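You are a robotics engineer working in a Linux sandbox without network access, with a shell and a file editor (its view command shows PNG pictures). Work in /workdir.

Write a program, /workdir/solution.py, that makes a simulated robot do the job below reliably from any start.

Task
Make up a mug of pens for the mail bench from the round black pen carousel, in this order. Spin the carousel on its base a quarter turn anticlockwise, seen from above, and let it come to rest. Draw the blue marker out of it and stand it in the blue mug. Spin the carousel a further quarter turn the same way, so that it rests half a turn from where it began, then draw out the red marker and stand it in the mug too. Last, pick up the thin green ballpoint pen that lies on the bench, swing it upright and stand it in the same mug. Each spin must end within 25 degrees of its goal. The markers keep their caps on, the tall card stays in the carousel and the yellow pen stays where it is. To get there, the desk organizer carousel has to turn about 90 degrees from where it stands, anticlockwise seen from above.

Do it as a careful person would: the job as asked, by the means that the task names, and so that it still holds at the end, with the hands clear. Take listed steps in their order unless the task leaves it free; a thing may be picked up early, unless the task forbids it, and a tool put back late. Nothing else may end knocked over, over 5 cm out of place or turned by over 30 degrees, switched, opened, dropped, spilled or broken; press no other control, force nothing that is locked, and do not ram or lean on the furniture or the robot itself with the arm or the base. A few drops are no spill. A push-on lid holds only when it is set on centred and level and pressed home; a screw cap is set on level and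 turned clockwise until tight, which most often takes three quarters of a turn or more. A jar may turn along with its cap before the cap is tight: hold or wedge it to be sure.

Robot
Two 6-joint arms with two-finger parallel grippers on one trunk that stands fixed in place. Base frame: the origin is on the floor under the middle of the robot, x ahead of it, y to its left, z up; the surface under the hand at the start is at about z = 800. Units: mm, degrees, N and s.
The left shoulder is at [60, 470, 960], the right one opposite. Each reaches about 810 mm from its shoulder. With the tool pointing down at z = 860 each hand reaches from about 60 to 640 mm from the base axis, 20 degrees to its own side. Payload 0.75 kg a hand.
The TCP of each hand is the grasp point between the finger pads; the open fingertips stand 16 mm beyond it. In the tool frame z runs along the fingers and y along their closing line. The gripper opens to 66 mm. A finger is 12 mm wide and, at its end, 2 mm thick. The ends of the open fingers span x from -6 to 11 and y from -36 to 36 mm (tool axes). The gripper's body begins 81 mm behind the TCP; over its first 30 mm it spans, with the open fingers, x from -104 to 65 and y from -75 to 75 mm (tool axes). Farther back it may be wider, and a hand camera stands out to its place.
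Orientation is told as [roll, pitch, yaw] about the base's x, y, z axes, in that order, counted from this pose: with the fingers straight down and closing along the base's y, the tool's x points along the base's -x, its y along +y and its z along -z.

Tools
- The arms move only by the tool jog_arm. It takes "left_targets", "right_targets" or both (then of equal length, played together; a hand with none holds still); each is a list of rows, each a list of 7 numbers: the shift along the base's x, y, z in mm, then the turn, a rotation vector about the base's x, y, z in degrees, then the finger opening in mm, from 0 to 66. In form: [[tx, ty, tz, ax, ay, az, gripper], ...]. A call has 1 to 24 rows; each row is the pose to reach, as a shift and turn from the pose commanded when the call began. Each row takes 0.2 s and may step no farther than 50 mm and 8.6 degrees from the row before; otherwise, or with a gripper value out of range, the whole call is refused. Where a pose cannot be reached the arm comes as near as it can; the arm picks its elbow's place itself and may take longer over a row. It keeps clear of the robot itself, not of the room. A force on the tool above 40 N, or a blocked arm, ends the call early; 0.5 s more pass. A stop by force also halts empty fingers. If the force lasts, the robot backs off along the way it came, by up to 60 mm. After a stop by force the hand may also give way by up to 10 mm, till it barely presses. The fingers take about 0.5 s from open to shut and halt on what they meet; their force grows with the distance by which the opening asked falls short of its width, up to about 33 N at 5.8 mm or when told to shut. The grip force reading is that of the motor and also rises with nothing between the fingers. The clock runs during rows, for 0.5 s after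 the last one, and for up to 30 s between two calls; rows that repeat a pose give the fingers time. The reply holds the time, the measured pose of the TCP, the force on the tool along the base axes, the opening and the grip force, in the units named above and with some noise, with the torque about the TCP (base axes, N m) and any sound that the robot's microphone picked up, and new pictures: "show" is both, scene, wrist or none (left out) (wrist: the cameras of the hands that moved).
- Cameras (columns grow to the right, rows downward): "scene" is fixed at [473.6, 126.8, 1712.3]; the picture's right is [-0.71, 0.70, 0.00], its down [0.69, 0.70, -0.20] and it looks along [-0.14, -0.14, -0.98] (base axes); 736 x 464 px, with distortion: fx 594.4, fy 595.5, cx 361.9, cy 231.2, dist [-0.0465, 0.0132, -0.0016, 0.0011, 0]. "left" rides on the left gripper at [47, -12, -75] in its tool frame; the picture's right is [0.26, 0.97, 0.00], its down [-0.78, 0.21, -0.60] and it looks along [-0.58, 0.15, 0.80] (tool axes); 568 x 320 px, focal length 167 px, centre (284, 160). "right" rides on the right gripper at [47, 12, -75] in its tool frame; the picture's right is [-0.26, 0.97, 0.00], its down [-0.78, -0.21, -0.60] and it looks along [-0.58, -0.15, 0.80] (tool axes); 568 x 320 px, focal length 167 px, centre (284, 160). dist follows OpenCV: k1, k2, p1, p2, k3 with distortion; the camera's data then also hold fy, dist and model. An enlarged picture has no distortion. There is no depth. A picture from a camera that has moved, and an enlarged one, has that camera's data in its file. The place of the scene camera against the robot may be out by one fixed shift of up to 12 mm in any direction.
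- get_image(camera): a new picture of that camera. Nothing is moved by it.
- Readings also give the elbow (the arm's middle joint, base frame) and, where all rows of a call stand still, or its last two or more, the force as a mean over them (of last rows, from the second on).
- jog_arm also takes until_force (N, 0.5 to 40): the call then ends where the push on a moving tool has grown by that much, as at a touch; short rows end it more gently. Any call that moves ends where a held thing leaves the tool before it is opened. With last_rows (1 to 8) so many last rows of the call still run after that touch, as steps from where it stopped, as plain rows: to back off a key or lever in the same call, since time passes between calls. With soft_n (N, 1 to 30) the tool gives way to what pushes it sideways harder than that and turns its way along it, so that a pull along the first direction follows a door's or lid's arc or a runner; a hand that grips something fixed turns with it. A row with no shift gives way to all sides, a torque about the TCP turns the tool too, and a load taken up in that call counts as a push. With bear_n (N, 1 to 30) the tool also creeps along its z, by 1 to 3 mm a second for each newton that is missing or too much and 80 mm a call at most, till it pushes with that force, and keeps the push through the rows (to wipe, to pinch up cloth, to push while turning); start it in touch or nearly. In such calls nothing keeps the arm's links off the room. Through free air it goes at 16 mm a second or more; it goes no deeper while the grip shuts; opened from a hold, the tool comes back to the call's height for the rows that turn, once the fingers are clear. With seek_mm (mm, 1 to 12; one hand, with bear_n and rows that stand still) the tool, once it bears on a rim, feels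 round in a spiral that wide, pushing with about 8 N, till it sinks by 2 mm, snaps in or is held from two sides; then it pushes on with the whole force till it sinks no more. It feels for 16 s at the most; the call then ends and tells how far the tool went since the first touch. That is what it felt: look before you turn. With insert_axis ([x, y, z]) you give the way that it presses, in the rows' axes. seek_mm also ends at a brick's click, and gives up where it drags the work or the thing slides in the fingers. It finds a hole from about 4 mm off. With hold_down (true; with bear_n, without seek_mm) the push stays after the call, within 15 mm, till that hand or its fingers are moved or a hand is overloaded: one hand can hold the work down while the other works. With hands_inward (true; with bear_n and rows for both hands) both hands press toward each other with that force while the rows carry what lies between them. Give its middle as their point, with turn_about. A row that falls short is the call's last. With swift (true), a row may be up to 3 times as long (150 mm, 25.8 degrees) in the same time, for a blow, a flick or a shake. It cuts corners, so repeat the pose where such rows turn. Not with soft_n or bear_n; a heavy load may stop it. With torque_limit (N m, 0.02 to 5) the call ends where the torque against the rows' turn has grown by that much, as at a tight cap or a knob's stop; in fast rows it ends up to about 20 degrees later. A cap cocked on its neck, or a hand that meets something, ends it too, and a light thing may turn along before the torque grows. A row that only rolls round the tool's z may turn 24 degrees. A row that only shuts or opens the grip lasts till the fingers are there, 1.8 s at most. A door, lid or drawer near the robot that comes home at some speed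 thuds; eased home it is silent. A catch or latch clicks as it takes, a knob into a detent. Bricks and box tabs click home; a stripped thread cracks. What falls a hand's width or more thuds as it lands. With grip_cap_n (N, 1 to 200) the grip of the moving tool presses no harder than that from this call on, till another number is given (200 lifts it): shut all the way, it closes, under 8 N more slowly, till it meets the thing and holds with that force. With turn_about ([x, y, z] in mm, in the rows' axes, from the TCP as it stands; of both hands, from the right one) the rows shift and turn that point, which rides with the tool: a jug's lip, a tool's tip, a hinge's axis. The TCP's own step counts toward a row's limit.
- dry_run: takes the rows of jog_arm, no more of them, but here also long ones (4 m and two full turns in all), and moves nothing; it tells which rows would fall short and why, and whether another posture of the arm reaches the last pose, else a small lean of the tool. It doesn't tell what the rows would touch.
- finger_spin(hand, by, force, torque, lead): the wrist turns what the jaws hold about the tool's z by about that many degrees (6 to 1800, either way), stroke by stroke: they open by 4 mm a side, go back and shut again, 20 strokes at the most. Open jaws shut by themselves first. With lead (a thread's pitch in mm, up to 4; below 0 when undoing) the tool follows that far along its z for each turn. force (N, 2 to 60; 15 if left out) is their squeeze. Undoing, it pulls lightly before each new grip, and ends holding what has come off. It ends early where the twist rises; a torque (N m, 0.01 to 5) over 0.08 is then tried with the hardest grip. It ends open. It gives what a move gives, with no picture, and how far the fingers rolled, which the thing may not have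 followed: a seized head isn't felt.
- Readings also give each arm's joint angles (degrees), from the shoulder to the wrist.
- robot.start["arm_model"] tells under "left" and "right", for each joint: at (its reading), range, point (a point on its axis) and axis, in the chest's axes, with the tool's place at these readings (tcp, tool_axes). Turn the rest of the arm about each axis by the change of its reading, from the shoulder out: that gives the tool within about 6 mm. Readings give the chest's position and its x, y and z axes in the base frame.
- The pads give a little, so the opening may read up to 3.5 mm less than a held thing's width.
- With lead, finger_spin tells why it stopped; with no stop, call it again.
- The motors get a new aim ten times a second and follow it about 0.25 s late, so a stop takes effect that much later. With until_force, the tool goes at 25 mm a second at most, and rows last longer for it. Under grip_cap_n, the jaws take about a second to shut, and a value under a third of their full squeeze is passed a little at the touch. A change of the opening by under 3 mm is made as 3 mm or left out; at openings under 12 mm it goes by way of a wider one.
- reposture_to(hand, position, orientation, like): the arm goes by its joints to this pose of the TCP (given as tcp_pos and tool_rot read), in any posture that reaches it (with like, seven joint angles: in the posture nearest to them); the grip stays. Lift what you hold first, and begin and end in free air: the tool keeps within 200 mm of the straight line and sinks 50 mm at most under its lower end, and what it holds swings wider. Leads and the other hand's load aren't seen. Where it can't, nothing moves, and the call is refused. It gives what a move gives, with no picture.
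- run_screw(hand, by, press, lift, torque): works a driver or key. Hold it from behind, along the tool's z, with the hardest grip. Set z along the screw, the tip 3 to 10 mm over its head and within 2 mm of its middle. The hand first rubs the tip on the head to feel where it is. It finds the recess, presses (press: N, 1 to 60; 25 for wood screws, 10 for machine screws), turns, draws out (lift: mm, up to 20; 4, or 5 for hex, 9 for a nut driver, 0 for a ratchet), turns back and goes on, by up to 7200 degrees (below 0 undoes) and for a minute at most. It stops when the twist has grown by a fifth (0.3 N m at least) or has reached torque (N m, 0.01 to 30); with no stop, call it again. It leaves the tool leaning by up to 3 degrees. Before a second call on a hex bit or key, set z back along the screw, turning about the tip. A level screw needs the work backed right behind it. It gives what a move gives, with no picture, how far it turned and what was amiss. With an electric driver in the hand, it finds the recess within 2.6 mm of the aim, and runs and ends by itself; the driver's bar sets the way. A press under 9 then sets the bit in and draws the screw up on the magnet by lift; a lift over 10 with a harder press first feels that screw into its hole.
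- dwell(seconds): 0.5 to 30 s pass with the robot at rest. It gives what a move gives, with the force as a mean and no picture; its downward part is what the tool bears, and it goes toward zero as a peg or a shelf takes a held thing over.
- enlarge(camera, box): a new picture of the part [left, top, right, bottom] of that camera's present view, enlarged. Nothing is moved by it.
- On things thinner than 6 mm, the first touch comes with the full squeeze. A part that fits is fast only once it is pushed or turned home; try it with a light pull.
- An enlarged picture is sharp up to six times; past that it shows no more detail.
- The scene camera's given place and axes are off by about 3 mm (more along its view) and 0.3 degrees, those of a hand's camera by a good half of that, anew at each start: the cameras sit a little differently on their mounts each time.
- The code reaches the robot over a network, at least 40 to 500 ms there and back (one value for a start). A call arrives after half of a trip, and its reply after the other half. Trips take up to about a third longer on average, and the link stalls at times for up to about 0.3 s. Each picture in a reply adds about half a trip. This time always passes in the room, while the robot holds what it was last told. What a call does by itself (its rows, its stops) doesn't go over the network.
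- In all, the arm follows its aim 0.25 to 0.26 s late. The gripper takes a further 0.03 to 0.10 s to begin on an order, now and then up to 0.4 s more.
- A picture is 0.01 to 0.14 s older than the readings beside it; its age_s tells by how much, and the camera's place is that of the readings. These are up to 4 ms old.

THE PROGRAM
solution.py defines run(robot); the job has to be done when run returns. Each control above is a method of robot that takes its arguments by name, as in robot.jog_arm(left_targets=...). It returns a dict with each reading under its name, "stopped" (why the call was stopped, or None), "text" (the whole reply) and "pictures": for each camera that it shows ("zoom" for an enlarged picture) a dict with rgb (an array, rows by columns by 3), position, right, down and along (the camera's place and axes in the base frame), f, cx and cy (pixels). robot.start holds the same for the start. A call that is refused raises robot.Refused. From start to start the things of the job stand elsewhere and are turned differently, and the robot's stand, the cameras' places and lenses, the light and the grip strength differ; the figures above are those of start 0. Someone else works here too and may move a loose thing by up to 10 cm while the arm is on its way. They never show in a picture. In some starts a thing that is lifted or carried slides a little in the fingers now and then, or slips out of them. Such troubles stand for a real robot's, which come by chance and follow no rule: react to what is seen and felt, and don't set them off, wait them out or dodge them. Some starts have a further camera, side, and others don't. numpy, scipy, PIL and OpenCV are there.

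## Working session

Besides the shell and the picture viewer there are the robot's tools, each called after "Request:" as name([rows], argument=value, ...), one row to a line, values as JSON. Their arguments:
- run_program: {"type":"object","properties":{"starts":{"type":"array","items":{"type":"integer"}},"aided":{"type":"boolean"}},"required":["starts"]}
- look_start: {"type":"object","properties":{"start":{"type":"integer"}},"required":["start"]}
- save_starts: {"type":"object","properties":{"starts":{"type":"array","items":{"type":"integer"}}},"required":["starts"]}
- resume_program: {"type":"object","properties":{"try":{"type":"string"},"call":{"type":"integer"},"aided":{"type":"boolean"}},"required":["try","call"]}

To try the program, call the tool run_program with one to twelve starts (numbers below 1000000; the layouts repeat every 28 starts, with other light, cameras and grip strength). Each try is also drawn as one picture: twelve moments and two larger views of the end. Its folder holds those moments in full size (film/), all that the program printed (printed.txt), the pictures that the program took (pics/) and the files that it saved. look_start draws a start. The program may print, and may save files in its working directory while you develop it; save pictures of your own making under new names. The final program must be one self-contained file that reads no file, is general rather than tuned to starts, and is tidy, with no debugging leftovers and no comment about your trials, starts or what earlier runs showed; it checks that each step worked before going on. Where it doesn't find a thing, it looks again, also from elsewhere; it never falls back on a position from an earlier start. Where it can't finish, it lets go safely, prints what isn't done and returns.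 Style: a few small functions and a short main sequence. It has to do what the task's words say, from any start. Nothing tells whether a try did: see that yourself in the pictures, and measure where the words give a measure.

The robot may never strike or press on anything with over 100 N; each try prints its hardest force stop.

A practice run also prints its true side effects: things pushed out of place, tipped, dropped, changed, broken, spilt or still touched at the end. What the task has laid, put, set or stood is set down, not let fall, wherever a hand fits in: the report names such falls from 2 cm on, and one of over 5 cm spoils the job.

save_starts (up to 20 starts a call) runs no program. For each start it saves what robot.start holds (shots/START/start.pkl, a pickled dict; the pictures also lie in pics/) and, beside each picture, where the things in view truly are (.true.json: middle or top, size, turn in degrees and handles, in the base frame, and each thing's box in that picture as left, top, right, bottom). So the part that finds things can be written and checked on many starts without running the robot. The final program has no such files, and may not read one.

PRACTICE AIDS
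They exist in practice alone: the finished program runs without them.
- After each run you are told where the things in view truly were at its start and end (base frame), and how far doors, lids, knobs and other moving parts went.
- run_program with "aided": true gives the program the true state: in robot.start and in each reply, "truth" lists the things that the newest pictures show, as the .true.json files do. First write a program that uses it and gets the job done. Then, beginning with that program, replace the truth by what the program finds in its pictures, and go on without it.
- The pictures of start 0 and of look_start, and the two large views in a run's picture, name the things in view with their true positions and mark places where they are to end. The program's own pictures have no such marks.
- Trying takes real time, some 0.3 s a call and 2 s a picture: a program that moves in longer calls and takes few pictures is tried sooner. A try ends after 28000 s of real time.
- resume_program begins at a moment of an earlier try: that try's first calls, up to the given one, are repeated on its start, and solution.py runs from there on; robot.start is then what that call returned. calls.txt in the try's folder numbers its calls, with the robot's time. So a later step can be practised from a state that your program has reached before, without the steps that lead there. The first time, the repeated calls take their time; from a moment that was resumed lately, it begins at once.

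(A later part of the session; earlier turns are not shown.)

```bash
cd /workdir && cat my/mk.sh && cat my/core_a.py
```

```text
#!/bin/bash
cd /workdir; cat my/core_a.py my/core_b.py > my/sol.py
if [ "$1" = final ]; then cp my/sol.py solution.py; else cat my/sol.py my/dev.py > solution.py; fi
python3 -m pyflakes my/sol.py 2>/dev/null; python3 -c "import solution"; wc -l my/sol.py
"""Make up a mug of pens from the pen carousel.

The right hand spins the carousel and lends its camera, the left hand carries the pens.
Things are found by fitting their outlines to the colours in the pictures.
Lengths are in mm and angles in degrees, in the robot's base frame.
"""
from collections import namedtuple

import cv2
import numpy as np
from scipy.spatial.transform import Rotation

RNG = np.random.default_rng(0)
UP = np.array([0.0, 0.0, 1.0])
BENCH = 800.0

# A shape is a stack of coloured bands, measured from its top. A band with a lid has a top face of its colour.
Band = namedtuple("Band", "colour start end radius lid")
Shape = namedtuple("Shape", "name length radius bands taper", defaults=[0])
BLUE = Shape("blue marker", 200, 8.5, (Band("blue", 0, 50, 9.5, True), Band("blue", 53, 130, 8.5, False)))
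RED = Shape("red marker", 200, 8.5, (Band("red", 0, 50, 9.5, True), Band("red", 53, 130, 8.5, False)))
GREEN = Shape("green pen", 140, 5, (Band("green", 7.5, 132.5, 4.4, True),))  # either end may be the top
MUG = Shape("mug", 95, 39, (Band("not wood", 0, 90, 39, True),), 0.03)  # as seen from above
MUG_WALL = Shape("mug", 95, 39, (Band("blue", 1, 91, 38.5, False),), 0.04)  # as seen from the side
BASE = Shape("carousel", 20, 165, (Band("not wood", 0, 3, 164, True),))
MUG_FLOOR, MUG_RIM, MUG_FLOOR_RADIUS, MUG_BORE = BENCH + 7, BENCH + MUG.length, 32.0, 35.0

# The carousel in its own frame, whose x axis runs from the card's cup to the fin between the markers' cups.
Cup = namedtuple("Cup", "x y rim")
PLATE, CUP_HALF = BENCH + 26, 40.0
CARD_CUP = Cup(-60, 0, BENCH + 254)
CUPS = {BLUE: Cup(45, 75, BENCH + 176), RED: Cup(45, -75, BENCH + 196)}
SEATS = {BLUE: (60, 90, PLATE), RED: (30, -90, PLATE)}

DOWN = np.diag([-1.0, 1.0, -1.0])
SHOULDERS = {"left": np.array([60.0, 470.0, 960.0]), "right": np.array([60.0, -470.0, 960.0])}
PARKED = {"left": ((260, 480, 1130), 0, 20), "right": ((260, -400, 1100), 10, 20)}  # place, azimuth, tilt
LOOKOUTS = (((230, -60, 1080), 60, 25), ((230, -200, 1080), 40, 25), ((230, 40, 1080), 45, 25))
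OPEN, FINGERTIP = 66, 16  # the widest gap; how far the fingertips stand beyond the TCP
LIMB, WRIST, REACH = 303, 200, 570  # upper arm and forearm; wrist to TCP; shoulder to wrist at most


class Setback(Exception):
    """A step went wrong and may be tried again."""


# ---------------------------------------------------------------- geometry

def unit(v):
    return v / np.maximum(np.linalg.norm(v, axis=-1, keepdims=True), 1e-9)


def dot(a, b):
    return np.sum(a * b, axis=-1)


def level(azimuth):
    """Level unit vectors at these azimuths."""
    a = np.radians(azimuth)
    return np.stack([np.cos(a), np.sin(a), np.zeros_like(a)], -1)


def azimuth_of(v):
    return np.degrees(np.arctan2(v[..., 1], v[..., 0]))


def wrap(angle):
    return (angle + 180) % 360 - 180


def turn(angle):
    """Rotation matrices about the vertical."""
    return Rotation.from_rotvec(np.multiply.outer(angle, UP), degrees=True).as_matrix()


class Rod(namedtuple("Rod", "shape foot up")):
    """A round thing, or an array of guesses at one: the middle of its foot and its axis."""

    def point(self, below_top):
        return self.foot + (self.shape.length - below_top) * self.up

    def moved(self, axes, shift):
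        return Rod(self.shape, self.foot @ axes.T + shift, self.up @ axes.T)

    def end_for_end(self):
        """The same thing, with its top counted as its foot."""
        length = self.shape.length
        bands = [band._replace(start=length - band.end, end=length - band.start) for band in self.shape.bands]
        return Rod(self.shape._replace(bands=tuple(bands)), self.point(0), -self.up)


def evolve(score, guesses, rounds=30, keep=40):
    """The best parameters that differential evolution finds from these guesses, and their score."""
    scores = np.concatenate([score(part) for part in np.array_split(guesses, 1 + len(guesses) // 1000)])
    for _ in range(rounds):
        best = np.argsort(-scores)[:keep]
        guesses, scores = guesses[best], scores[best]
        a, b, c = RNG.integers(len(best), size=(3, 6 * keep))
        children = guesses[a] + RNG.uniform(0.1, 1.0, (len(a), 1)) * (guesses[b] - guesses[c])
        guesses, scores = np.r_[guesses, children], np.r_[scores, score(children)]
    return guesses[scores.argmax()], scores.max()


# ---------------------------------------------------------------- seeing

def colour_maps(rgb):
    """For each colour of interest, how surely each pixel has it (0 to 1)."""
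    def ramp(value, low, high):
        return np.clip((value - low) / (high - low), 0, 1)

    r, g, b = np.log(cv2.GaussianBlur(rgb.astype(np.float32), (0, 0), 0.7) + 6).transpose(2, 0, 1)
    not_wood = ramp(b - r, -0.55, -0.3)
    bright = ramp(g - float(np.percentile(g, 85)), -0.8, -0.4)
    blue = ramp(b - r, 0.0, 0.4) * ramp(b - g, 0.03, 0.18)
    return {"blue": blue,
            "red": ramp(r + b - 2 * g, 0.15, 0.55) * ramp(r - g, 0.3, 0.6),
            "green": ramp(g - r, -0.1, 0.2) * ramp(g - b, 0.05, 0.25),
            "not wood": not_wood,
            "black": not_wood * (1 - bright) * (1 - blue),
            "card": np.maximum(not_wood * bright, blue)}


class View:
    """An undistorted picture with its camera."""

    def __init__(self, picture):
        self.eye = np.array(picture["position"], float)
        self.axes = np.array([picture["right"], picture["down"], picture["along"]], float)
        self.focal, self.centre = picture["f"], np.array([picture["cx"], picture["cy"]])
        self.size = np.array(picture["rgb"].shape[1::-1])
        self.maps = colour_maps(picture["rgb"])

    def corrected(self, axes, shift):
        """Move the camera by a rigid motion."""
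        self.eye, self.axes = axes @ self.eye + shift, self.axes @ axes.T
        return self

    def pixels(self, points):
        seen = (points - self.eye) @ self.axes.T
        return self.centre + self.focal * seen[..., :2] / np.maximum(seen[..., 2:], 1.0)

    def colour_at(self, colour, pixels):
        grid = np.clip(pixels - 0.5, -9, 9999).astype(np.float32).reshape(len(pixels), -1, 2)
        values = cv2.remap(self.maps[colour], grid, None, cv2.INTER_LINEAR, None, cv2.BORDER_REPLICATE)
        return values.reshape(pixels.shape[:-1])


def outline(rods, band, eye):
    """For each rod, a closed line of points round what the eye sees of a band."""
    to_eye = eye - rods.point(band.start)
    height = dot(to_eye, rods.up)[:, None]
    across = to_eye - height * rods.up + 1e-6
    edge = np.arccos(np.minimum(band.radius / np.linalg.norm(across, axis=1, keepdims=True), 1))
    arc, side = np.linspace(-1, 1, 11), np.linspace(0, 1, 12)[1:-1]
    upper = np.where(band.lid & (height > 0), -np.pi - (np.pi - edge) * arc, edge * arc)
    angle = np.hstack([upper, edge + 0 * side, -edge * arc, -edge + 0 * side])[..., None]
    below = band.start + (band.end - band.start) * np.r_[0 * arc, side, 1 + 0 * arc, 1 - side]
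    front, up = unit(across)[:, None], rods.up[:, None]
    outward = np.cos(angle) * front + np.sin(angle) * np.cross(up, front)
    return (rods.foot[:, None] + (rods.shape.length - below)[:, None] * up
            + (band.radius - rods.shape.taper * below)[:, None] * outward)


def likeness(view, rods):
    """How well each rod's outline parts its colours from what lies around them (1 at best)."""
    scale = view.focal / np.median(np.linalg.norm(rods.foot - view.eye, axis=1))
    total = length = 0
    for band in rods.shape.bands:
        line = view.pixels(outline(rods, band, view.eye))
        step = np.roll(line, -1, 1) - np.roll(line, 1, 1)
        shown = np.all((line > 2) & (line < view.size - 2), -1)
        weight = np.minimum(np.linalg.norm(step, axis=-1), view.size[1] / 4)
        inward = unit(step[..., ::-1] * [-1, 1])
        for offset in np.geomspace(1, max(0.5 * scale * min(band.radius, 25), 2), 3):
            contrast = (view.colour_at(band.colour, line + offset * inward)
                        - view.colour_at(band.colour, line - offset * inward))
            total, length = total + dot(contrast, weight * shown), length + weight.sum(1)
    return total / length


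def fit(views, guesses, trust=0.004):
    """The rod that fits the views best, within the spread of the guesses, and its likeness."""
    start = np.c_[guesses.foot, 100 * guesses.up]
    mean, firmness = start.mean(0), np.linalg.pinv(np.cov(start.T), 1e-8)

    def seen(p):
        return np.mean([likeness(view, Rod(guesses.shape, p[:, :3], unit(p[:, 3:]))) for view in views], 0)

    best, _ = evolve(lambda p: seen(p) - trust * dot((p - mean) @ firmness, p - mean), start)
    return Rod(guesses.shape, best[:3], unit(best[3:])), seen(best[None])[0]


def on_wood(shape):
    """The shape of a pen on the bench, where its pale parts show too."""
    tip = shape.bands[0].start
    return shape._replace(bands=shape.bands + (Band("not wood", tip, shape.length - tip, shape.bands[-1].radius, True),))


def upper_part(shape, start, end):
    """The part of a shape between two distances from its top."""
    bands = [band._replace(start=max(band.start, start), end=min(band.end, end)) for band in shape.bands]
    return shape._replace(bands=tuple(band for band in bands if band.start < band.end))


def guesses_near(rod, shift, tilt, count=3000):
    """Guesses that shift a rod's top and tilt its axis by about this much."""
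    up = unit(rod.up + np.radians(tilt) * RNG.normal(size=(count, 3)))
    return Rod(rod.shape, rod.point(0) + shift * RNG.normal(size=(count, 3)) - rod.shape.length * up, up)


def guesses_about(rod, shift, sight=np.zeros(3), count=3000):
    """Guesses that slide and turn a rod on the bench, and move it along a line of sight."""
    up = turn(RNG.normal(0, 4, count)) @ rod.up
    middle = rod.point(rod.shape.length / 2) + RNG.normal(0, shift, (count, 3)) * (1, 1, 0)
    return Rod(rod.shape, middle + RNG.normal(size=(count, 1)) * sight - rod.shape.length / 2 * up, up)


def guesses_standing(shape, low, high, count=4000):
    """Guesses at an upright thing anywhere on a patch of the bench."""
    return Rod(shape, RNG.uniform([*low, BENCH], [*high, BENCH], (count, 3)), np.tile(UP, (count, 1)))


def guesses_lying(shape, view, low, high):
    """Guesses at a pen lying anywhere on a patch of the bench, along which the view shows its colour."""
    height = BENCH + shape.radius
    up = level(RNG.uniform(0, 360, (16, 30000)))
    foot = RNG.uniform([*low, height], [*high, height], up.shape) - shape.length / 2 * up
    rods = Rod(shape, foot, up)
    hits = sum(view.colour_at(shape.bands[0].colour, view.pixels(rods.point(s))) for s in (10, 40, 70, 95, 120))
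    best = np.argsort(-hits.ravel())[:4000]
    return Rod(on_wood(shape), foot.reshape(-1, 3)[best], up.reshape(-1, 3)[best])


def guesses_leaning(shape, floor, rim, radius, count=6000):
    """Guesses at a pen that stands in a cup, upright or leaning."""
    low, high = radius * np.sqrt(RNG.uniform(size=(2, count, 1))) * level(RNG.uniform(0, 360, (2, count)))
    return Rod(shape, floor + low, unit(high - low + (rim - floor[2]) * UP))


def carousel_angle(view, markers, pivot, angles):
    """The angle, out of these, that best fits the carousel's card, its cups and the caps of the markers in it."""
    axes = turn(angles)

    def share(colour, points):
        return view.colour_at(colour, view.pixels(np.array(points) @ axes.transpose(0, 2, 1) + pivot)).mean(1)

    def card(ys):
        return [(-22 + 0.16 * z, y, CARD_CUP.rim + z) for z in range(10, 115, 8) for y in ys]

    rims = [(cup.x + 34 * u, cup.y + 34 * v, cup.rim - z) for cup in (CARD_CUP, *CUPS.values())
            for u in (-1, 0, 1) for v in (-1, 0, 1) if u or v for z in (4, 20)]
    score = share("black", rims) + share("card", card((-31, -15, 0, 15, 31))) - 0.5 * share("card", card((-42, 42)))
    for shape in markers:
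        x, y, z = SEATS[shape]
        cap = [(x + u, y + v, z + shape.length - w) for u in (-6, 0, 6) for v in (-6, 0, 6) for w in (2, 10, 20)]
        score = score + share(shape.bands[0].colour, cap)
    return angles[score.argmax()]
```

```bash
cd /workdir && cat my/core_b.py
```

```text
# ---------------------------------------------------------------- the robot

def tool_axes(azimuth, tilt):
    """The tool's axes when its fingers are tilted from straight down toward an azimuth."""
    return Rotation.from_euler("ZY", [azimuth, -tilt], degrees=True).as_matrix() @ DOWN


def pose_at(place, azimuth, tilt):
    return np.array(place, float), tool_axes(azimuth, tilt)


class Hand:
    """One arm. Moves start from the measured pose, so that the sag of the joints does not add up."""

    def __init__(self, robot, readings, side):
        self.robot, self.readings, self.side, self.gap = robot, readings, side, OPEN

    def pose(self):
        axes = Rotation.from_euler("xyz", self.readings[self.side + "_tool_rot"], degrees=True).as_matrix() @ DOWN
        return np.array(self.readings[self.side + "_tcp_pos"], float), axes

    def is_at(self, place):
        return np.linalg.norm(self.pose()[0] - place) < 20

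    def holds(self, shape):
        return self.gap == 0 and abs(self.readings[self.side + "_finger_gap"] - 2 * shape.radius) < 5

    def swing(self, axes, shares):
        """The rotations at these shares of the way to new axes, the way round that the wrist can go; and the angle."""
        ahead = azimuth_of(np.array([380.0, 100.0, 0.0]) - SHOULDERS[self.side])
        first, last = ends = Rotation.from_matrix([self.pose()[1] @ DOWN, axes @ DOWN]).as_euler("ZXY", degrees=True)
        ends[:, 0] = wrap(ends[:, 0] - ahead) + ahead
        turns = Rotation.from_euler("ZXY", first + np.outer(shares, last - first), degrees=True)
        return turns, np.abs(last - first).sum()

    def jog(self, rows, **options):
        rows = [[float(value) for value in (*row, self.gap)] for row in rows]
        self.readings.update(self.robot.jog_arm(**{self.side + "_targets": rows}, show="none", **options))
        if self.readings["stopped"]:
            raise Setback(self.readings["stopped"])

    def move(self, place, axes, step=40):
        """Go along a straight line, by at most step a row."""
        shift = place - self.pose()[0]
        count = int(np.ceil(max(np.linalg.norm(shift) / step, self.swing(axes, 0)[1] / 8, 1)))
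        shares = np.linspace(0, 1, count + 1)
        turns, _ = self.swing(axes, shares)
        for i in range(0, count, 23):
            rows = np.c_[np.outer(shares - shares[i], shift), (turns * turns[i].inv()).as_rotvec(degrees=True)]
            rows = rows[i + 1:i + 24]
            self.jog([*rows, rows[-1]])

    def settle(self, place, axes, step=40, within=2.5):
        """Move, and make up for what the soft joints fall short."""
        for _ in range(4):
            self.move(place, axes, step)
            reached, reached_axes = self.pose()
            miss = max(np.linalg.norm(reached - place), 100 * Rotation.from_matrix(reached_axes @ axes.T).magnitude())
            if miss < within:
                return
        if miss > within + 15:
            raise Setback(f"the {self.side} hand cannot get to {np.round(place)}")

    def shift(self, by, step=40):
        place, axes = self.pose()
        self.move(place + by, axes, step)

    def touch(self, way):
        """Creep this way until the hand, or what it holds, bears lightly on something."""
        self.jog(np.zeros((12, 6)), bear_n=2, insert_axis=[float(value) for value in way])

    def set_gap(self, gap):
        if gap != self.gap:
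            self.gap = gap
            self.jog(np.zeros((5, 6)))

    def stand_at(self, place, azimuth, tilt):
        if not self.is_at(place):
            self.settle(*pose_at(place, azimuth, tilt), within=20)

    def park(self):
        self.stand_at(*PARKED[self.side])


class Camera:
    """A camera that stands fixed, or rides on a hand."""

    def __init__(self, robot, name, hand=None):
        self.robot, self.name, self.fixed = robot, name, hand is None
        self.mount = hand.pose if hand else lambda: (np.zeros(3), np.eye(3))
        place, axes = self.mount()
        self.lens = View(robot.start["pictures"][name]).corrected(axes.T, -place @ axes)

    def look(self, rods=(), margin=40):
        """A new view: of these rods and a margin round them, or else of everything."""
        low, high = np.zeros(2), self.lens.size
        if rods:
            place, axes = self.mount()
            points = [rod.point(s) + (margin + rod.shape.radius) * way
                      for rod in rods for s in (0, rod.shape.length) for way in (*np.eye(3), *-np.eye(3))]
            pixels = self.lens.pixels((np.array(points) - place) @ axes)
            low, high = np.clip(pixels.min(0), 0, high - 60), np.clip(pixels.max(0), 60, high)
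        box = [int(value) for value in (*low, *high)]
        return View(self.robot.enlarge(camera=self.name, box=box)["pictures"]["zoom"])


class Job:
    """The robot, and what it knows of the bench."""

    def __init__(self, robot):
        readings = dict(robot.start)
        self.setbacks = (Setback, robot.Refused)
        self.left, self.right = Hand(robot, readings, "left"), Hand(robot, readings, "right")
        self.left_eye, self.right_eye = Camera(robot, "left", self.left), Camera(robot, "right", self.right)
        self.fixed_eyes = [Camera(robot, name) for name in ("scene", "side") if name in robot.start["pictures"]]
        self.pivot = self.angle = self.first_angle = self.carousel_eye = self.mug = None
        self.mug_seen = {}    # by the right hand's post: where the mug's mouth appeared from there
        self.taken = {}       # by name: the shapes of the pens taken so far, with the gripped end as top
        self.in_mug = {}      # by name: the rod as last seen
        self.held = None      # the rod in the left hand, in the tool's frame
        self.taken_at = None  # the pose in which it was gripped


# ---------------------------------------------------------------- planning

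def hand_points(gap):
    """Points on the fingers, the gripper's body and what stands out from it, in the tool's frame."""
    fingers = [(x, side * (gap / 2 + y), FINGERTIP - back) for back in range(0, 81, 10) for side in (-1, 1)
               for y in (0, min(42, 2 + 0.6 * back)) for x in (-6 - 0.12 * back, 11 + 0.1 * back)]
    wide = max(55, gap / 2 + 42)
    boxes = [((-30, -wide, -125), (35, wide, -72)), ((-104, -22, -130), (-55, 22, -81)),
             ((30, -25, -105), (65, 25, -72)), ((-32, -32, -230), (32, 32, -130))]
    grid = np.stack(np.meshgrid((0, 0.5, 1), (0, 0.25, 0.5, 0.75, 1), (0, 0.5, 1)), -1).reshape(-1, 3)
    return np.vstack([fingers] + [low + grid * np.subtract(high, low) for low, high in boxes])


def distance_to_box(points, middle, half):
    beyond = np.abs(points - middle) - half
    return np.linalg.norm(np.maximum(beyond, 0), axis=-1) + np.minimum(beyond.max(-1), 0)


def distance_to_drum(points, middle, radius, top):
    return np.maximum(np.linalg.norm((points - middle)[..., :2], axis=-1) - radius, points[..., 2] - top)


def distance_to_rod(points, rod):
    along = np.clip(dot(points - rod.foot, rod.up), rod.shape.radius, rod.shape.length - rod.shape.radius)
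    return np.linalg.norm(points - rod.foot - along[..., None] * rod.up, axis=-1) - rod.shape.radius


def distances(job, points):
    """For each thing on the bench, how far these points are from it."""
    local = (points - job.pivot) @ turn(job.angle)
    for cup in (CARD_CUP, *CUPS.values()):
        half = np.array([CUP_HALF, CUP_HALF, cup.rim - BENCH])
        yield distance_to_box(local, (cup.x, cup.y, BENCH), half - 10) - 10  # with rounded corners
    slopes = local @ np.array([[0.55, 0.95], [0, 0], [0.84, 0.31]]) - (890, 384)
    yield np.maximum(distance_to_box(local, (65, 0, BENCH), (70, 27, 246)), slopes.max(-1))  # the fin
    yield distance_to_box(local, (-13, 0, BENCH), (11, 35, 372))  # the card
    yield distance_to_drum(points, job.pivot, BASE.radius, PLATE)
    yield distance_to_drum(points, job.mug.foot, MUG.radius, MUG_RIM)
    yield distance_to_drum(points, job.mug.foot, MUG.radius + 30, MUG_RIM - 15).clip(0) + 5  # wherever its handle is
    for rod in job.in_mug.values():
        yield distance_to_rod(points, rod)


def lack(value, wanted):
    return np.maximum(wanted - value, 0) ** 2


def strain(place, axes):
    """The cost of left-hand poses that stretch the arm out, or straighten, overbend or wind up its wrist."""
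    to_wrist = place - WRIST * axes[..., 2] - SHOULDERS["left"]
    reach, way = np.linalg.norm(to_wrist, axis=-1, keepdims=True), unit(to_wrist)
    elbow = to_wrist / 2 + np.sqrt(np.maximum(LIMB ** 2 - reach ** 2 / 4, 0)) * unit(UP - way[..., 2:] * way)
    bend = np.degrees(np.arccos(np.clip(dot(unit(to_wrist - elbow), axes[..., 2]), -1, 1)))
    wound = np.abs(wrap(azimuth_of(axes[..., 1]) - 90 - azimuth_of(way)))
    return lack(REACH, reach[..., 0]) + lack(bend, 22) + lack(110, bend) + lack(145, wound)


def hand_cost(job, place, axes, gap, shifts):
    """The cost of left-hand poses, each taken with all these shifts: strain, and nearness to things."""
    places = [place + shift for shift in shifts]
    points = np.hstack([at[:, None] + hand_points(gap) @ axes.transpose(0, 2, 1) for at in places])
    return (sum(lack(distance.min(1), 22) for distance in distances(job, points))
            + np.max([strain(at, axes) for at in places], 0))


def plan_route(job, place, axes):
    """The pose by way of which the left hand, and what it holds, gets to this pose with most room and least strain."""
    start = job.left.pose()[0]
    vias = RNG.uniform((200, 0, min(start[2], place[2]), 0), (480, 480, 1180, 1), (150, 4))  # place, share of the turn
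    shares = np.linspace(0, 1, 8)[1:, None, None] ** 1.5
    path = np.concatenate([end + shares * (vias - end) for end in (np.r_[start, 0], np.r_[place, 1])]).reshape(-1, 4)
    turns = job.left.swing(axes, path[:, 3])[0].as_matrix() @ DOWN
    carried = [job.held.point(s) for s in np.linspace(0, job.held.shape.length, 9)] if job.held else []
    points = path[:, None, :3] + np.vstack([hand_points(job.left.gap)[::3], *carried]) @ turns.transpose(0, 2, 1)
    cost = sum(lack(distance.min(1), 50) for distance in (*distances(job, points), points[..., 2] - BENCH))
    cost = (cost + 4 * strain(path[:, :3], turns)).reshape(-1, len(vias)).sum(0)
    best = vias[np.argmin(cost + sum(np.linalg.norm(vias[:, :3] - end, axis=1) for end in (start, place)))]
    return best[:3], job.left.swing(axes, best[3])[0].as_matrix()[0] @ DOWN


def pose_holding(held, rod, facing):
    """The tool's pose that makes the held rod coincide with this one, the fingers coming in along facing."""
    def frame(up, towards):
        front = unit(towards - dot(towards, up)[..., None] * up)
        return np.stack([front, np.cross(up, front), up + 0 * front], -1)

    axes = frame(rod.up, facing) @ frame(held.up, UP).swapaxes(-1, -2)
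    return rod.foot - (axes @ held.foot[..., None])[..., 0], axes


def grip_on(shape, angle, below_top, beyond_tcp=0.0):
    """A rod in the tool's frame, pinched below its top, with this angle between the fingers and its lower part."""
    up = -np.stack([np.sin(np.radians(angle)), 0 * angle, np.cos(np.radians(angle))], -1)
    return Rod(shape, np.multiply.outer(beyond_tcp, UP) - (shape.length - below_top) * up, up)


def plan_draw(job, rod, rim):
    """The grip and the fingers' way in for drawing a marker out of a cup."""
    azimuth, angle = np.stack(np.meshgrid(np.arange(-110.0, 31, 5), np.arange(50.0, 76, 5))).reshape(2, -1)
    below_top = np.clip(rod.point(0)[2] - rim - 21, 9, 20)
    place, axes = pose_holding(grip_on(rod.shape, angle, below_top), rod, level(azimuth))
    cost = hand_cost(job, place, axes, 46, (0, -70 * axes[..., 2], (rim + 35 - PLATE) * UP))
    best = np.argmin(cost + 0.5 * (angle - 60) ** 2)
    return grip_on(rod.shape, angle[best], below_top), level(azimuth[best])


def plan_pick(job, rod):
    """The pen with the end to grip as its top, and the grip. That end is the freer one, or by choice a marker's cap."""
    angle = np.arange(56.0, 90, 3)
    beyond_tcp = (FINGERTIP + 1 - rod.shape.radius) / np.sin(np.radians(angle))
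    plans = []
    for end, extra in ((rod, 0), (rod.end_for_end(), 300 * (rod.shape in CUPS))):
        place, axes = pose_holding(grip_on(end.shape, angle, 28, beyond_tcp), end, -UP)
        back = -70 * axes[..., 2]
        cost = hand_cost(job, place, axes, 36, (0, back, back + 60 * UP)) + 0.5 * (angle - 65) ** 2
        best = cost.argmin()
        plans.append((cost[best] + extra, end, grip_on(end.shape, angle[best], 28, beyond_tcp[best])))
    return min(plans, key=lambda plan: plan[0])[1:]


def way_into_mug(mug, rod):
    """The stations of a rod's foot: over the mug's mouth, inside it, over its spot, and just short of the floor."""
    entry = (rod.foot + mug.foot) / 2 * (1, 1, 0) + MUG_RIM * UP
    return entry + 28 * UP, entry - 12 * UP, rod.foot + 55 * UP, rod.foot + 15 * UP


def plan_stand(job):
    """Where the held rod is to stand in the mug, and the fingers' way in.

    A marker slides to a steep lean once it is let go, so it is set down leaning away from the hand and the carousel.
    """
    shape, mug = job.held.shape, job.mug

    def unpack(p):
        foot = mug.foot * (1, 1, 0) + np.c_[p[:, :2], np.full(len(p), MUG_FLOOR + 5)]
        return Rod(shape, foot, unit(np.c_[p[:, 2:4], np.full(len(p), 100)])), level(p[:, 4])

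    def score(p):
        rods, facing = unpack(p)
        over, *stations = way_into_mug(mug, rods)
        cost = hand_cost(job, *pose_holding(job.held, rods, facing), 32, (0, over - rods.foot)) + 0.02 * p[:, 4] ** 2
        line = rods.up[:, None] * np.linspace(0, shape.length, 21)[:, None]
        for other in job.in_mug.values():
            gaps = [distance_to_rod(foot[:, None] + line, other).min(1) for foot in stations]
            cost += 4 * lack(np.min(gaps, 0) - shape.radius, 9)
        for height, bore in ((0, MUG_FLOOR_RADIUS), (MUG.length - 10, MUG_BORE)):
            off_middle = (rods.foot + rods.up * height / rods.up[:, 2:] - mug.foot)[:, :2]
            cost += 4 * lack(bore - shape.radius - np.linalg.norm(off_middle, axis=1), 9)
        if shape is not GREEN:
            lean = rods.up * (1, 1, 0)
            cost += 0.3 * lack(100 * dot(lean, facing), 28) + 0.1 * lack(30, abs(wrap(azimuth_of(lean) - p[:, 4])))
            cost += lack(distance_to_drum(mug.foot + 85 * unit(lean), job.pivot, 150, PLATE), 35)
        return -cost

    guesses = RNG.uniform((-22, -22, -40, -40, -80), (22, 22, 40, 40, 40), (600, 5))  # foot, lean in %, azimuth
    rods, facing = unpack(evolve(score, guesses, rounds=14, keep=25)[0][None])
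    return Rod(shape, rods.foot[0], rods.up[0]), facing[0]


# ---------------------------------------------------------------- finding things

def eyes(job):
    """The fixed cameras, then the right hand's from several places."""
    yield from job.fixed_eyes
    for lookout in LOOKOUTS:
        job.right.stand_at(*lookout)
        yield job.right_eye


def find(job, name, guesses_for, needed):
    """Search the bench with one camera after another. Returns the thing and the camera that shows it."""
    for eye in eyes(job):
        view = eye.look()
        rough, _ = fit([view], guesses_for(eye, view))
        view = eye.look([rough])
        # A hand's camera is poorly aimed, so the distance that the bench gives for a thing is open to doubt.
        rod, score = fit([view], guesses_about(rough, 8, (0 if eye.fixed else 0.1) * (rough.foot - view.eye)))
        if score > needed:
            return rod._replace(foot=np.r_[rod.foot[:2], rough.foot[2]]), eye
    raise Setback(f"the {name} is not to be seen")


def view_of_carousel(job):
    """A view of the carousel, and the markers that have not been taken out of it."""
    view = job.carousel_eye.look([Rod(BASE._replace(length=330), job.pivot + BENCH * UP, UP)], margin=10)
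    return view, [shape for shape in CUPS if shape.name not in job.taken]


def find_carousel(job):
    base, job.carousel_eye = find(job, BASE.name, lambda *_: guesses_standing(BASE, (380, -250), (720, 200)), 0.18)
    job.pivot = base.foot * (1, 1, 0)
    job.angle = carousel_angle(*view_of_carousel(job), job.pivot, np.arange(-90.0, 270.0))
    if job.first_angle is None:
        job.first_angle = job.angle


def watch_carousel(job, expected):
    """With the right hand at the carousel: check that it stands where it stood, and tell its angle."""
    if not job.carousel_eye.fixed:
        return expected
    view, markers = view_of_carousel(job)
    base, _ = fit([view], guesses_standing(BASE, job.pivot[:2] - 100, job.pivot[:2] + 100, 1500))
    if np.linalg.norm((base.foot - job.pivot)[:2]) > 25:
        raise Setback("the carousel is not where it was")
    return carousel_angle(view, markers, job.pivot, expected + np.arange(-35.0, 36.0))


def find_in_cup(job, shape):
    """A marker in its cup, or None."""
    find_carousel(job)
    cup, axes = CUPS[shape], turn(job.angle)
    seated = Rod(shape, job.pivot + axes @ SEATS[shape], UP)
    guesses = guesses_leaning(upper_part(shape, 0, 50), job.pivot + axes @ (cup.x, cup.y, PLATE), cup.rim, 30)
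    for eye in job.fixed_eyes:
        rod, score = fit([eye.look([seated], margin=60)], guesses)
        if score > 0.3:
            return seated if np.linalg.norm(rod.point(0) - seated.point(0)) < 20 else rod._replace(shape=shape)
    return None if shape.name in job.taken else seated


def find_on_bench(job, shape):
    rod, _ = find(job, shape.name, lambda _, view: guesses_lying(shape, view, (200, -200), (620, 480)), 0.45)
    return rod._replace(shape=shape)


def find_mug(job):
    """Find the mug; what stands in it goes along. Returns the camera that shows it."""
    mug, eye = find(job, MUG.name, lambda eye, _: guesses_standing(MUG if eye.fixed else MUG_WALL, (230, -50), (640, 520)), 0.45)
    job.in_mug = {name: rod.moved(np.eye(3), mug.foot - job.mug.foot) for name, rod in job.in_mug.items()}
    job.mug, job.mug_seen = mug._replace(shape=MUG_WALL), {}
    return eye


def view_of_mug(job, post, rod):
    """A view of the mug and a rod from one of the right hand's posts, aligned by how the mug appears."""
    mug = job.mug
    place, tilt = {"front": ((130, min(mug.foot[1] - 130, 180), 970), 55),
                   "side": ((job.pivot[0] - 280, mug.foot[1] - 260, 1030), 40)}[post]
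    job.right.stand_at(place, azimuth_of(mug.foot - place) + 10, tilt)
    view = job.right_eye.look([mug, rod], margin=30)
    seen, score = fit([view], guesses_near(mug, 25, 3))
    if score < 0.45 or np.linalg.norm(seen.point(0) - job.mug_seen.setdefault(post, seen.point(0))) > 25:
        raise Setback("the mug is not where it was")
    rays = [unit(one.point(0) - view.eye) for one in (mug, seen)]
    axes = Rotation.align_vectors([rays[0], UP], [rays[1], seen.up], [100, 1])[0].as_matrix()
    return view.corrected(axes, mug.point(0) - axes @ seen.point(0))


def views_of_mug(job, rod):
    """Views from both posts, which together give depth."""
    return [view_of_mug(job, post, rod) for post in ("front", "side")]


def survey_mug(job):
    """Find the mug, and see which of the pens that have been let go stand in it, and how."""
    eye = find_mug(job)
    room = Rod(MUG._replace(length=190, radius=60), job.mug.foot, UP)
    views = ([eye.look([room])] if eye.fixed else []) + views_of_mug(job, room)
    floor = job.mug.foot * (1, 1, 0) + MUG_FLOOR * UP
    for shape in job.taken.values():
        if not (job.held and job.held.shape == shape):
            above_rim = upper_part(shape, 0, shape.length - MUG.length)
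            rod, score = fit(views, guesses_leaning(above_rim, floor, MUG_RIM, MUG_BORE - shape.radius))
            if score > 0.22:
                job.in_mug[shape.name] = rod._replace(shape=shape)


def aim(job, rod, guesses):
    """A rod as the left hand's camera sees it, which leaves out the errors of the arm."""
    seen, score = fit([job.left_eye.look([rod])], guesses)
    if score < 0.35:
        raise Setback(f"the {rod.shape.name} is not where it was")
    return seen._replace(shape=rod.shape)


def sight_held_rod(job, shift, tilt):
    """Measure the held rod against the mug. Returns its foot; job.held then includes the errors of the arm."""
    place, axes = job.left.pose()
    expected = job.held.moved(axes, place)
    clear_of_fingers = upper_part(expected.shape, expected.shape.length + dot(job.held.foot, job.held.up) + 12, 999)
    guesses = guesses_near(expected._replace(shape=clear_of_fingers), shift, tilt, 8000)
    seen, score = fit(views_of_mug(job, expected), guesses)
    if score < 0.35 or not job.left.holds(seen.shape):
        raise Setback(f"the {seen.shape.name} is not to be seen over the mug")
    job.held = seen._replace(shape=expected.shape).moved(axes.T, -place @ axes)
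    return seen.foot


# ---------------------------------------------------------------- spinning the carousel

def push_pose(job, angle, clear=0):
    """The pose in which the right hand's shut fingers touch the back of the card's cup at this carousel angle."""
    azimuth = 10 + 0.3 * angle
    wedge = 2 + 27 * np.tan(np.radians(np.clip(azimuth - angle + 31, 0, 50)))  # the fingers widen toward the hand
    tip = job.pivot + turn(angle) @ (CARD_CUP.x - 6, CUP_HALF + wedge + clear, CARD_CUP.rim - 32)
    for tilt in range(45, 81, 2):
        axes = tool_axes(azimuth, tilt)
        if np.linalg.norm(tip - (WRIST + FINGERTIP) * axes[:, 2] - SHOULDERS["right"]) < REACH - 5:
            break
    return tip - FINGERTIP * axes[:, 2], axes


def push_round(job, start, goal):
    """Push the carousel slowly round to the goal, see near the end how much is left, and draw the hand out."""
    def sweep(first, last):
        for angle in np.linspace(first, last, int(abs(last - first) / 15) + 2)[1:]:
            job.right.move(*push_pose(job, angle), step=5)

    job.right.set_gap(0)
    place, axes = push_pose(job, start, clear=25)
    job.right.settle(place - 90 * unit(axes[:, 2] * (1, 1, 0)), axes, within=8)
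    watch_carousel(job, start)
    try:
        job.right.settle(place, axes, step=15, within=8)
        job.right.move(*push_pose(job, start), step=5)
        nearly = max(goal - 20, start)
        sweep(start, nearly)
        sweep(nearly, nearly + goal - watch_carousel(job, nearly))
    finally:
        job.right.shift(-90 * unit(job.right.pose()[1][:, 2] * (1, 1, 0)) + 20 * UP, step=15)


def spin(job, turned):
    """True if the carousel rests this far round from where it began; else a try at getting it there."""
    find_carousel(job)
    left = job.first_angle + turned - job.angle
    if left > 14:
        push_round(job, job.angle, job.angle + left)
    elif left < -22:
        raise Setback("the carousel has turned too far")
    return left <= 14


# ---------------------------------------------------------------- moving the pens

def travel(job, place, axes, within=10):
    """Take the left hand a long way, with the right hand out of its path."""
    job.right.park()
    job.left.move(*plan_route(job, place, axes), step=30 if job.held else 40)
    job.left.settle(place, axes, step=25, within=within)


def withdraw(job):
    """Lift the left hand clear, with what it still holds, and park both hands."""
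    hand = job.left
    if job.held and not hand.holds(job.held.shape):
        job.held = None
    if not hand.is_at(PARKED["left"][0]):
        place, axes = hand.pose()
        rod = job.held and job.held.moved(axes, place)
        rise = 1035 - rod.foot[2] if rod and rod.up[2] > 0.7 else min(1090 - place[2], 110)
        hand.shift(max(rise, 0) * UP, step=20)
        if job.mug:
            travel(job, *pose_at(*PARKED["left"]), within=20)
    hand.park()
    job.right.park()
    job.right.set_gap(OPEN)


def close_in(job, rod, held, facing, guesses_for):
    """Bring the open fingers near a rod, aiming anew on the way. Returns the pose for the grip."""
    place, axes = pose_holding(held, rod, facing)
    travel(job, place - 70 * axes[:, 2], axes)
    for _ in range(4):
        before, rod = rod, aim(job, rod, guesses_for(rod, 18))
        place, axes = pose_holding(held, rod, facing)
        if np.linalg.norm(rod.point(0) - before.point(0)) < 20:
            break
        job.left.settle(place - 70 * axes[:, 2], axes, step=20, within=5)
    job.left.settle(place - 24 * axes[:, 2] + 3 * UP, axes, step=15)
    return pose_holding(held, aim(job, rod, guesses_for(rod, 5)), facing)


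def grasp(job, held):
    job.left.set_gap(0)
    if not job.left.holds(held.shape):
        let_go(job, held.shape)
        raise Setback(f"the fingers missed the {held.shape.name}")
    job.held, job.taken_at, job.taken[held.shape.name] = held, job.left.pose(), held.shape


def let_go(job, shape):
    job.held = None
    job.left.set_gap(2 * shape.radius + 14)
    job.left.shift(-60 * job.left.pose()[1][:, 2], step=12)


def draw_marker(job, rod):
    """Pinch a marker's cap and lift the marker straight out of its cup."""
    rim = CUPS[rod.shape].rim
    held, facing = plan_draw(job, rod, rim)
    above_rim = upper_part(rod.shape, 0, max(rod.point(0)[2] - rim, 15))
    job.left.set_gap(46)
    place, axes = close_in(job, rod, held, facing, lambda rod, doubt: guesses_near(rod._replace(shape=above_rim), doubt, 2))
    job.left.settle(place, axes, step=8)
    grasp(job, held)
    place, axes = job.left.pose()
    job.left.settle(place + (rim + 35 - PLATE) * UP, axes, step=15, within=8)


def pick_pen(job, rod):
    """Pinch a pen that lies on the bench near one end, and lift it."""
    rod, held = plan_pick(job, rod)
    job.left.set_gap(36)
    place, axes = close_in(job, rod, held, -UP, lambda rod, doubt: guesses_about(rod._replace(shape=on_wood(rod.shape)), doubt))
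    job.left.settle(place + 11 * UP, axes, step=8)
    job.left.touch(-UP)
    grasp(job, held)
    job.left.shift(80 * UP, step=10)


def stand_in_mug(job):
    """Carry the held rod over the mug, line its foot up by sight, lower it to the floor and let go."""
    goal, facing = plan_stand(job)
    over, *stations = way_into_mug(job.mug, goal)

    def pose_for(foot):
        return pose_holding(job.held, goal._replace(foot=foot), facing)

    travel(job, *pose_for(over + 90 * UP))
    sight_held_rod(job, 16, 9)
    for near_enough in (6, 8, 10, 12):
        job.left.settle(*pose_for(over), step=12)
        if np.linalg.norm((sight_held_rod(job, 7, 3) - over)[:2]) < near_enough:
            break
    else:
        raise Setback(f"the {goal.shape.name} does not line up with the mug")
    for foot in stations:
        job.left.settle(*pose_for(foot), step=8, within=3)
    job.left.touch(-UP)
    let_go(job, goal.shape)


def transfer(job, shape):
    """True if the pen stands in the mug; else a try at getting it there from wherever it is now."""
    survey_mug(job)
    if shape.name in job.in_mug:
        return True
    if not job.held:
        job.right.park()
        marker = shape in CUPS and find_in_cup(job, shape)
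        if marker:
            draw_marker(job, marker)
        else:
            pick_pen(job, find_on_bench(job, shape))
    stand_in_mug(job)
    return False


def put_back(job, _):
    """True if the left hand is empty; else a try at setting its pen down where it was taken from."""
    if not job.held:
        return True
    place, axes = job.taken_at
    travel(job, place + (205 if place[2] > MUG_RIM else 80) * UP, axes, within=3)
    job.left.settle(place + 15 * UP, axes, step=10)
    job.left.touch(-UP)
    let_go(job, job.held.shape)
    return False


# ---------------------------------------------------------------- the job

STEPS = (("spin the carousel a quarter turn", spin, 90),
         ("stand the blue marker in the mug", transfer, BLUE),
         ("spin the carousel on to half a turn", spin, 180),
         ("stand the red marker in the mug", transfer, RED),
         ("stand the green pen in the mug", transfer, GREEN),
         ("see that the carousel still rests at half a turn", spin, 180))


def insist(job, what, step, goal):
    """Repeat a step, each time from parked hands, until it sees its goal reached. True if it does."""
    for _ in range(7):
        try:
            withdraw(job)
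            if step(job, goal):
                return True
        except job.setbacks as setback:
            print(f"Setback while trying to {what}: {setback}")
    return False


def run(robot):
    job = Job(robot)
    for done, step in enumerate(STEPS):
        if not insist(job, *step):
            insist(job, "let go safely", put_back, None)
            print("Not done:", "; ".join(what for what, _, _ in STEPS[done:]))
            return
    print("Done: the carousel is half a turn round, and both markers and the green pen stand in the mug.")
```

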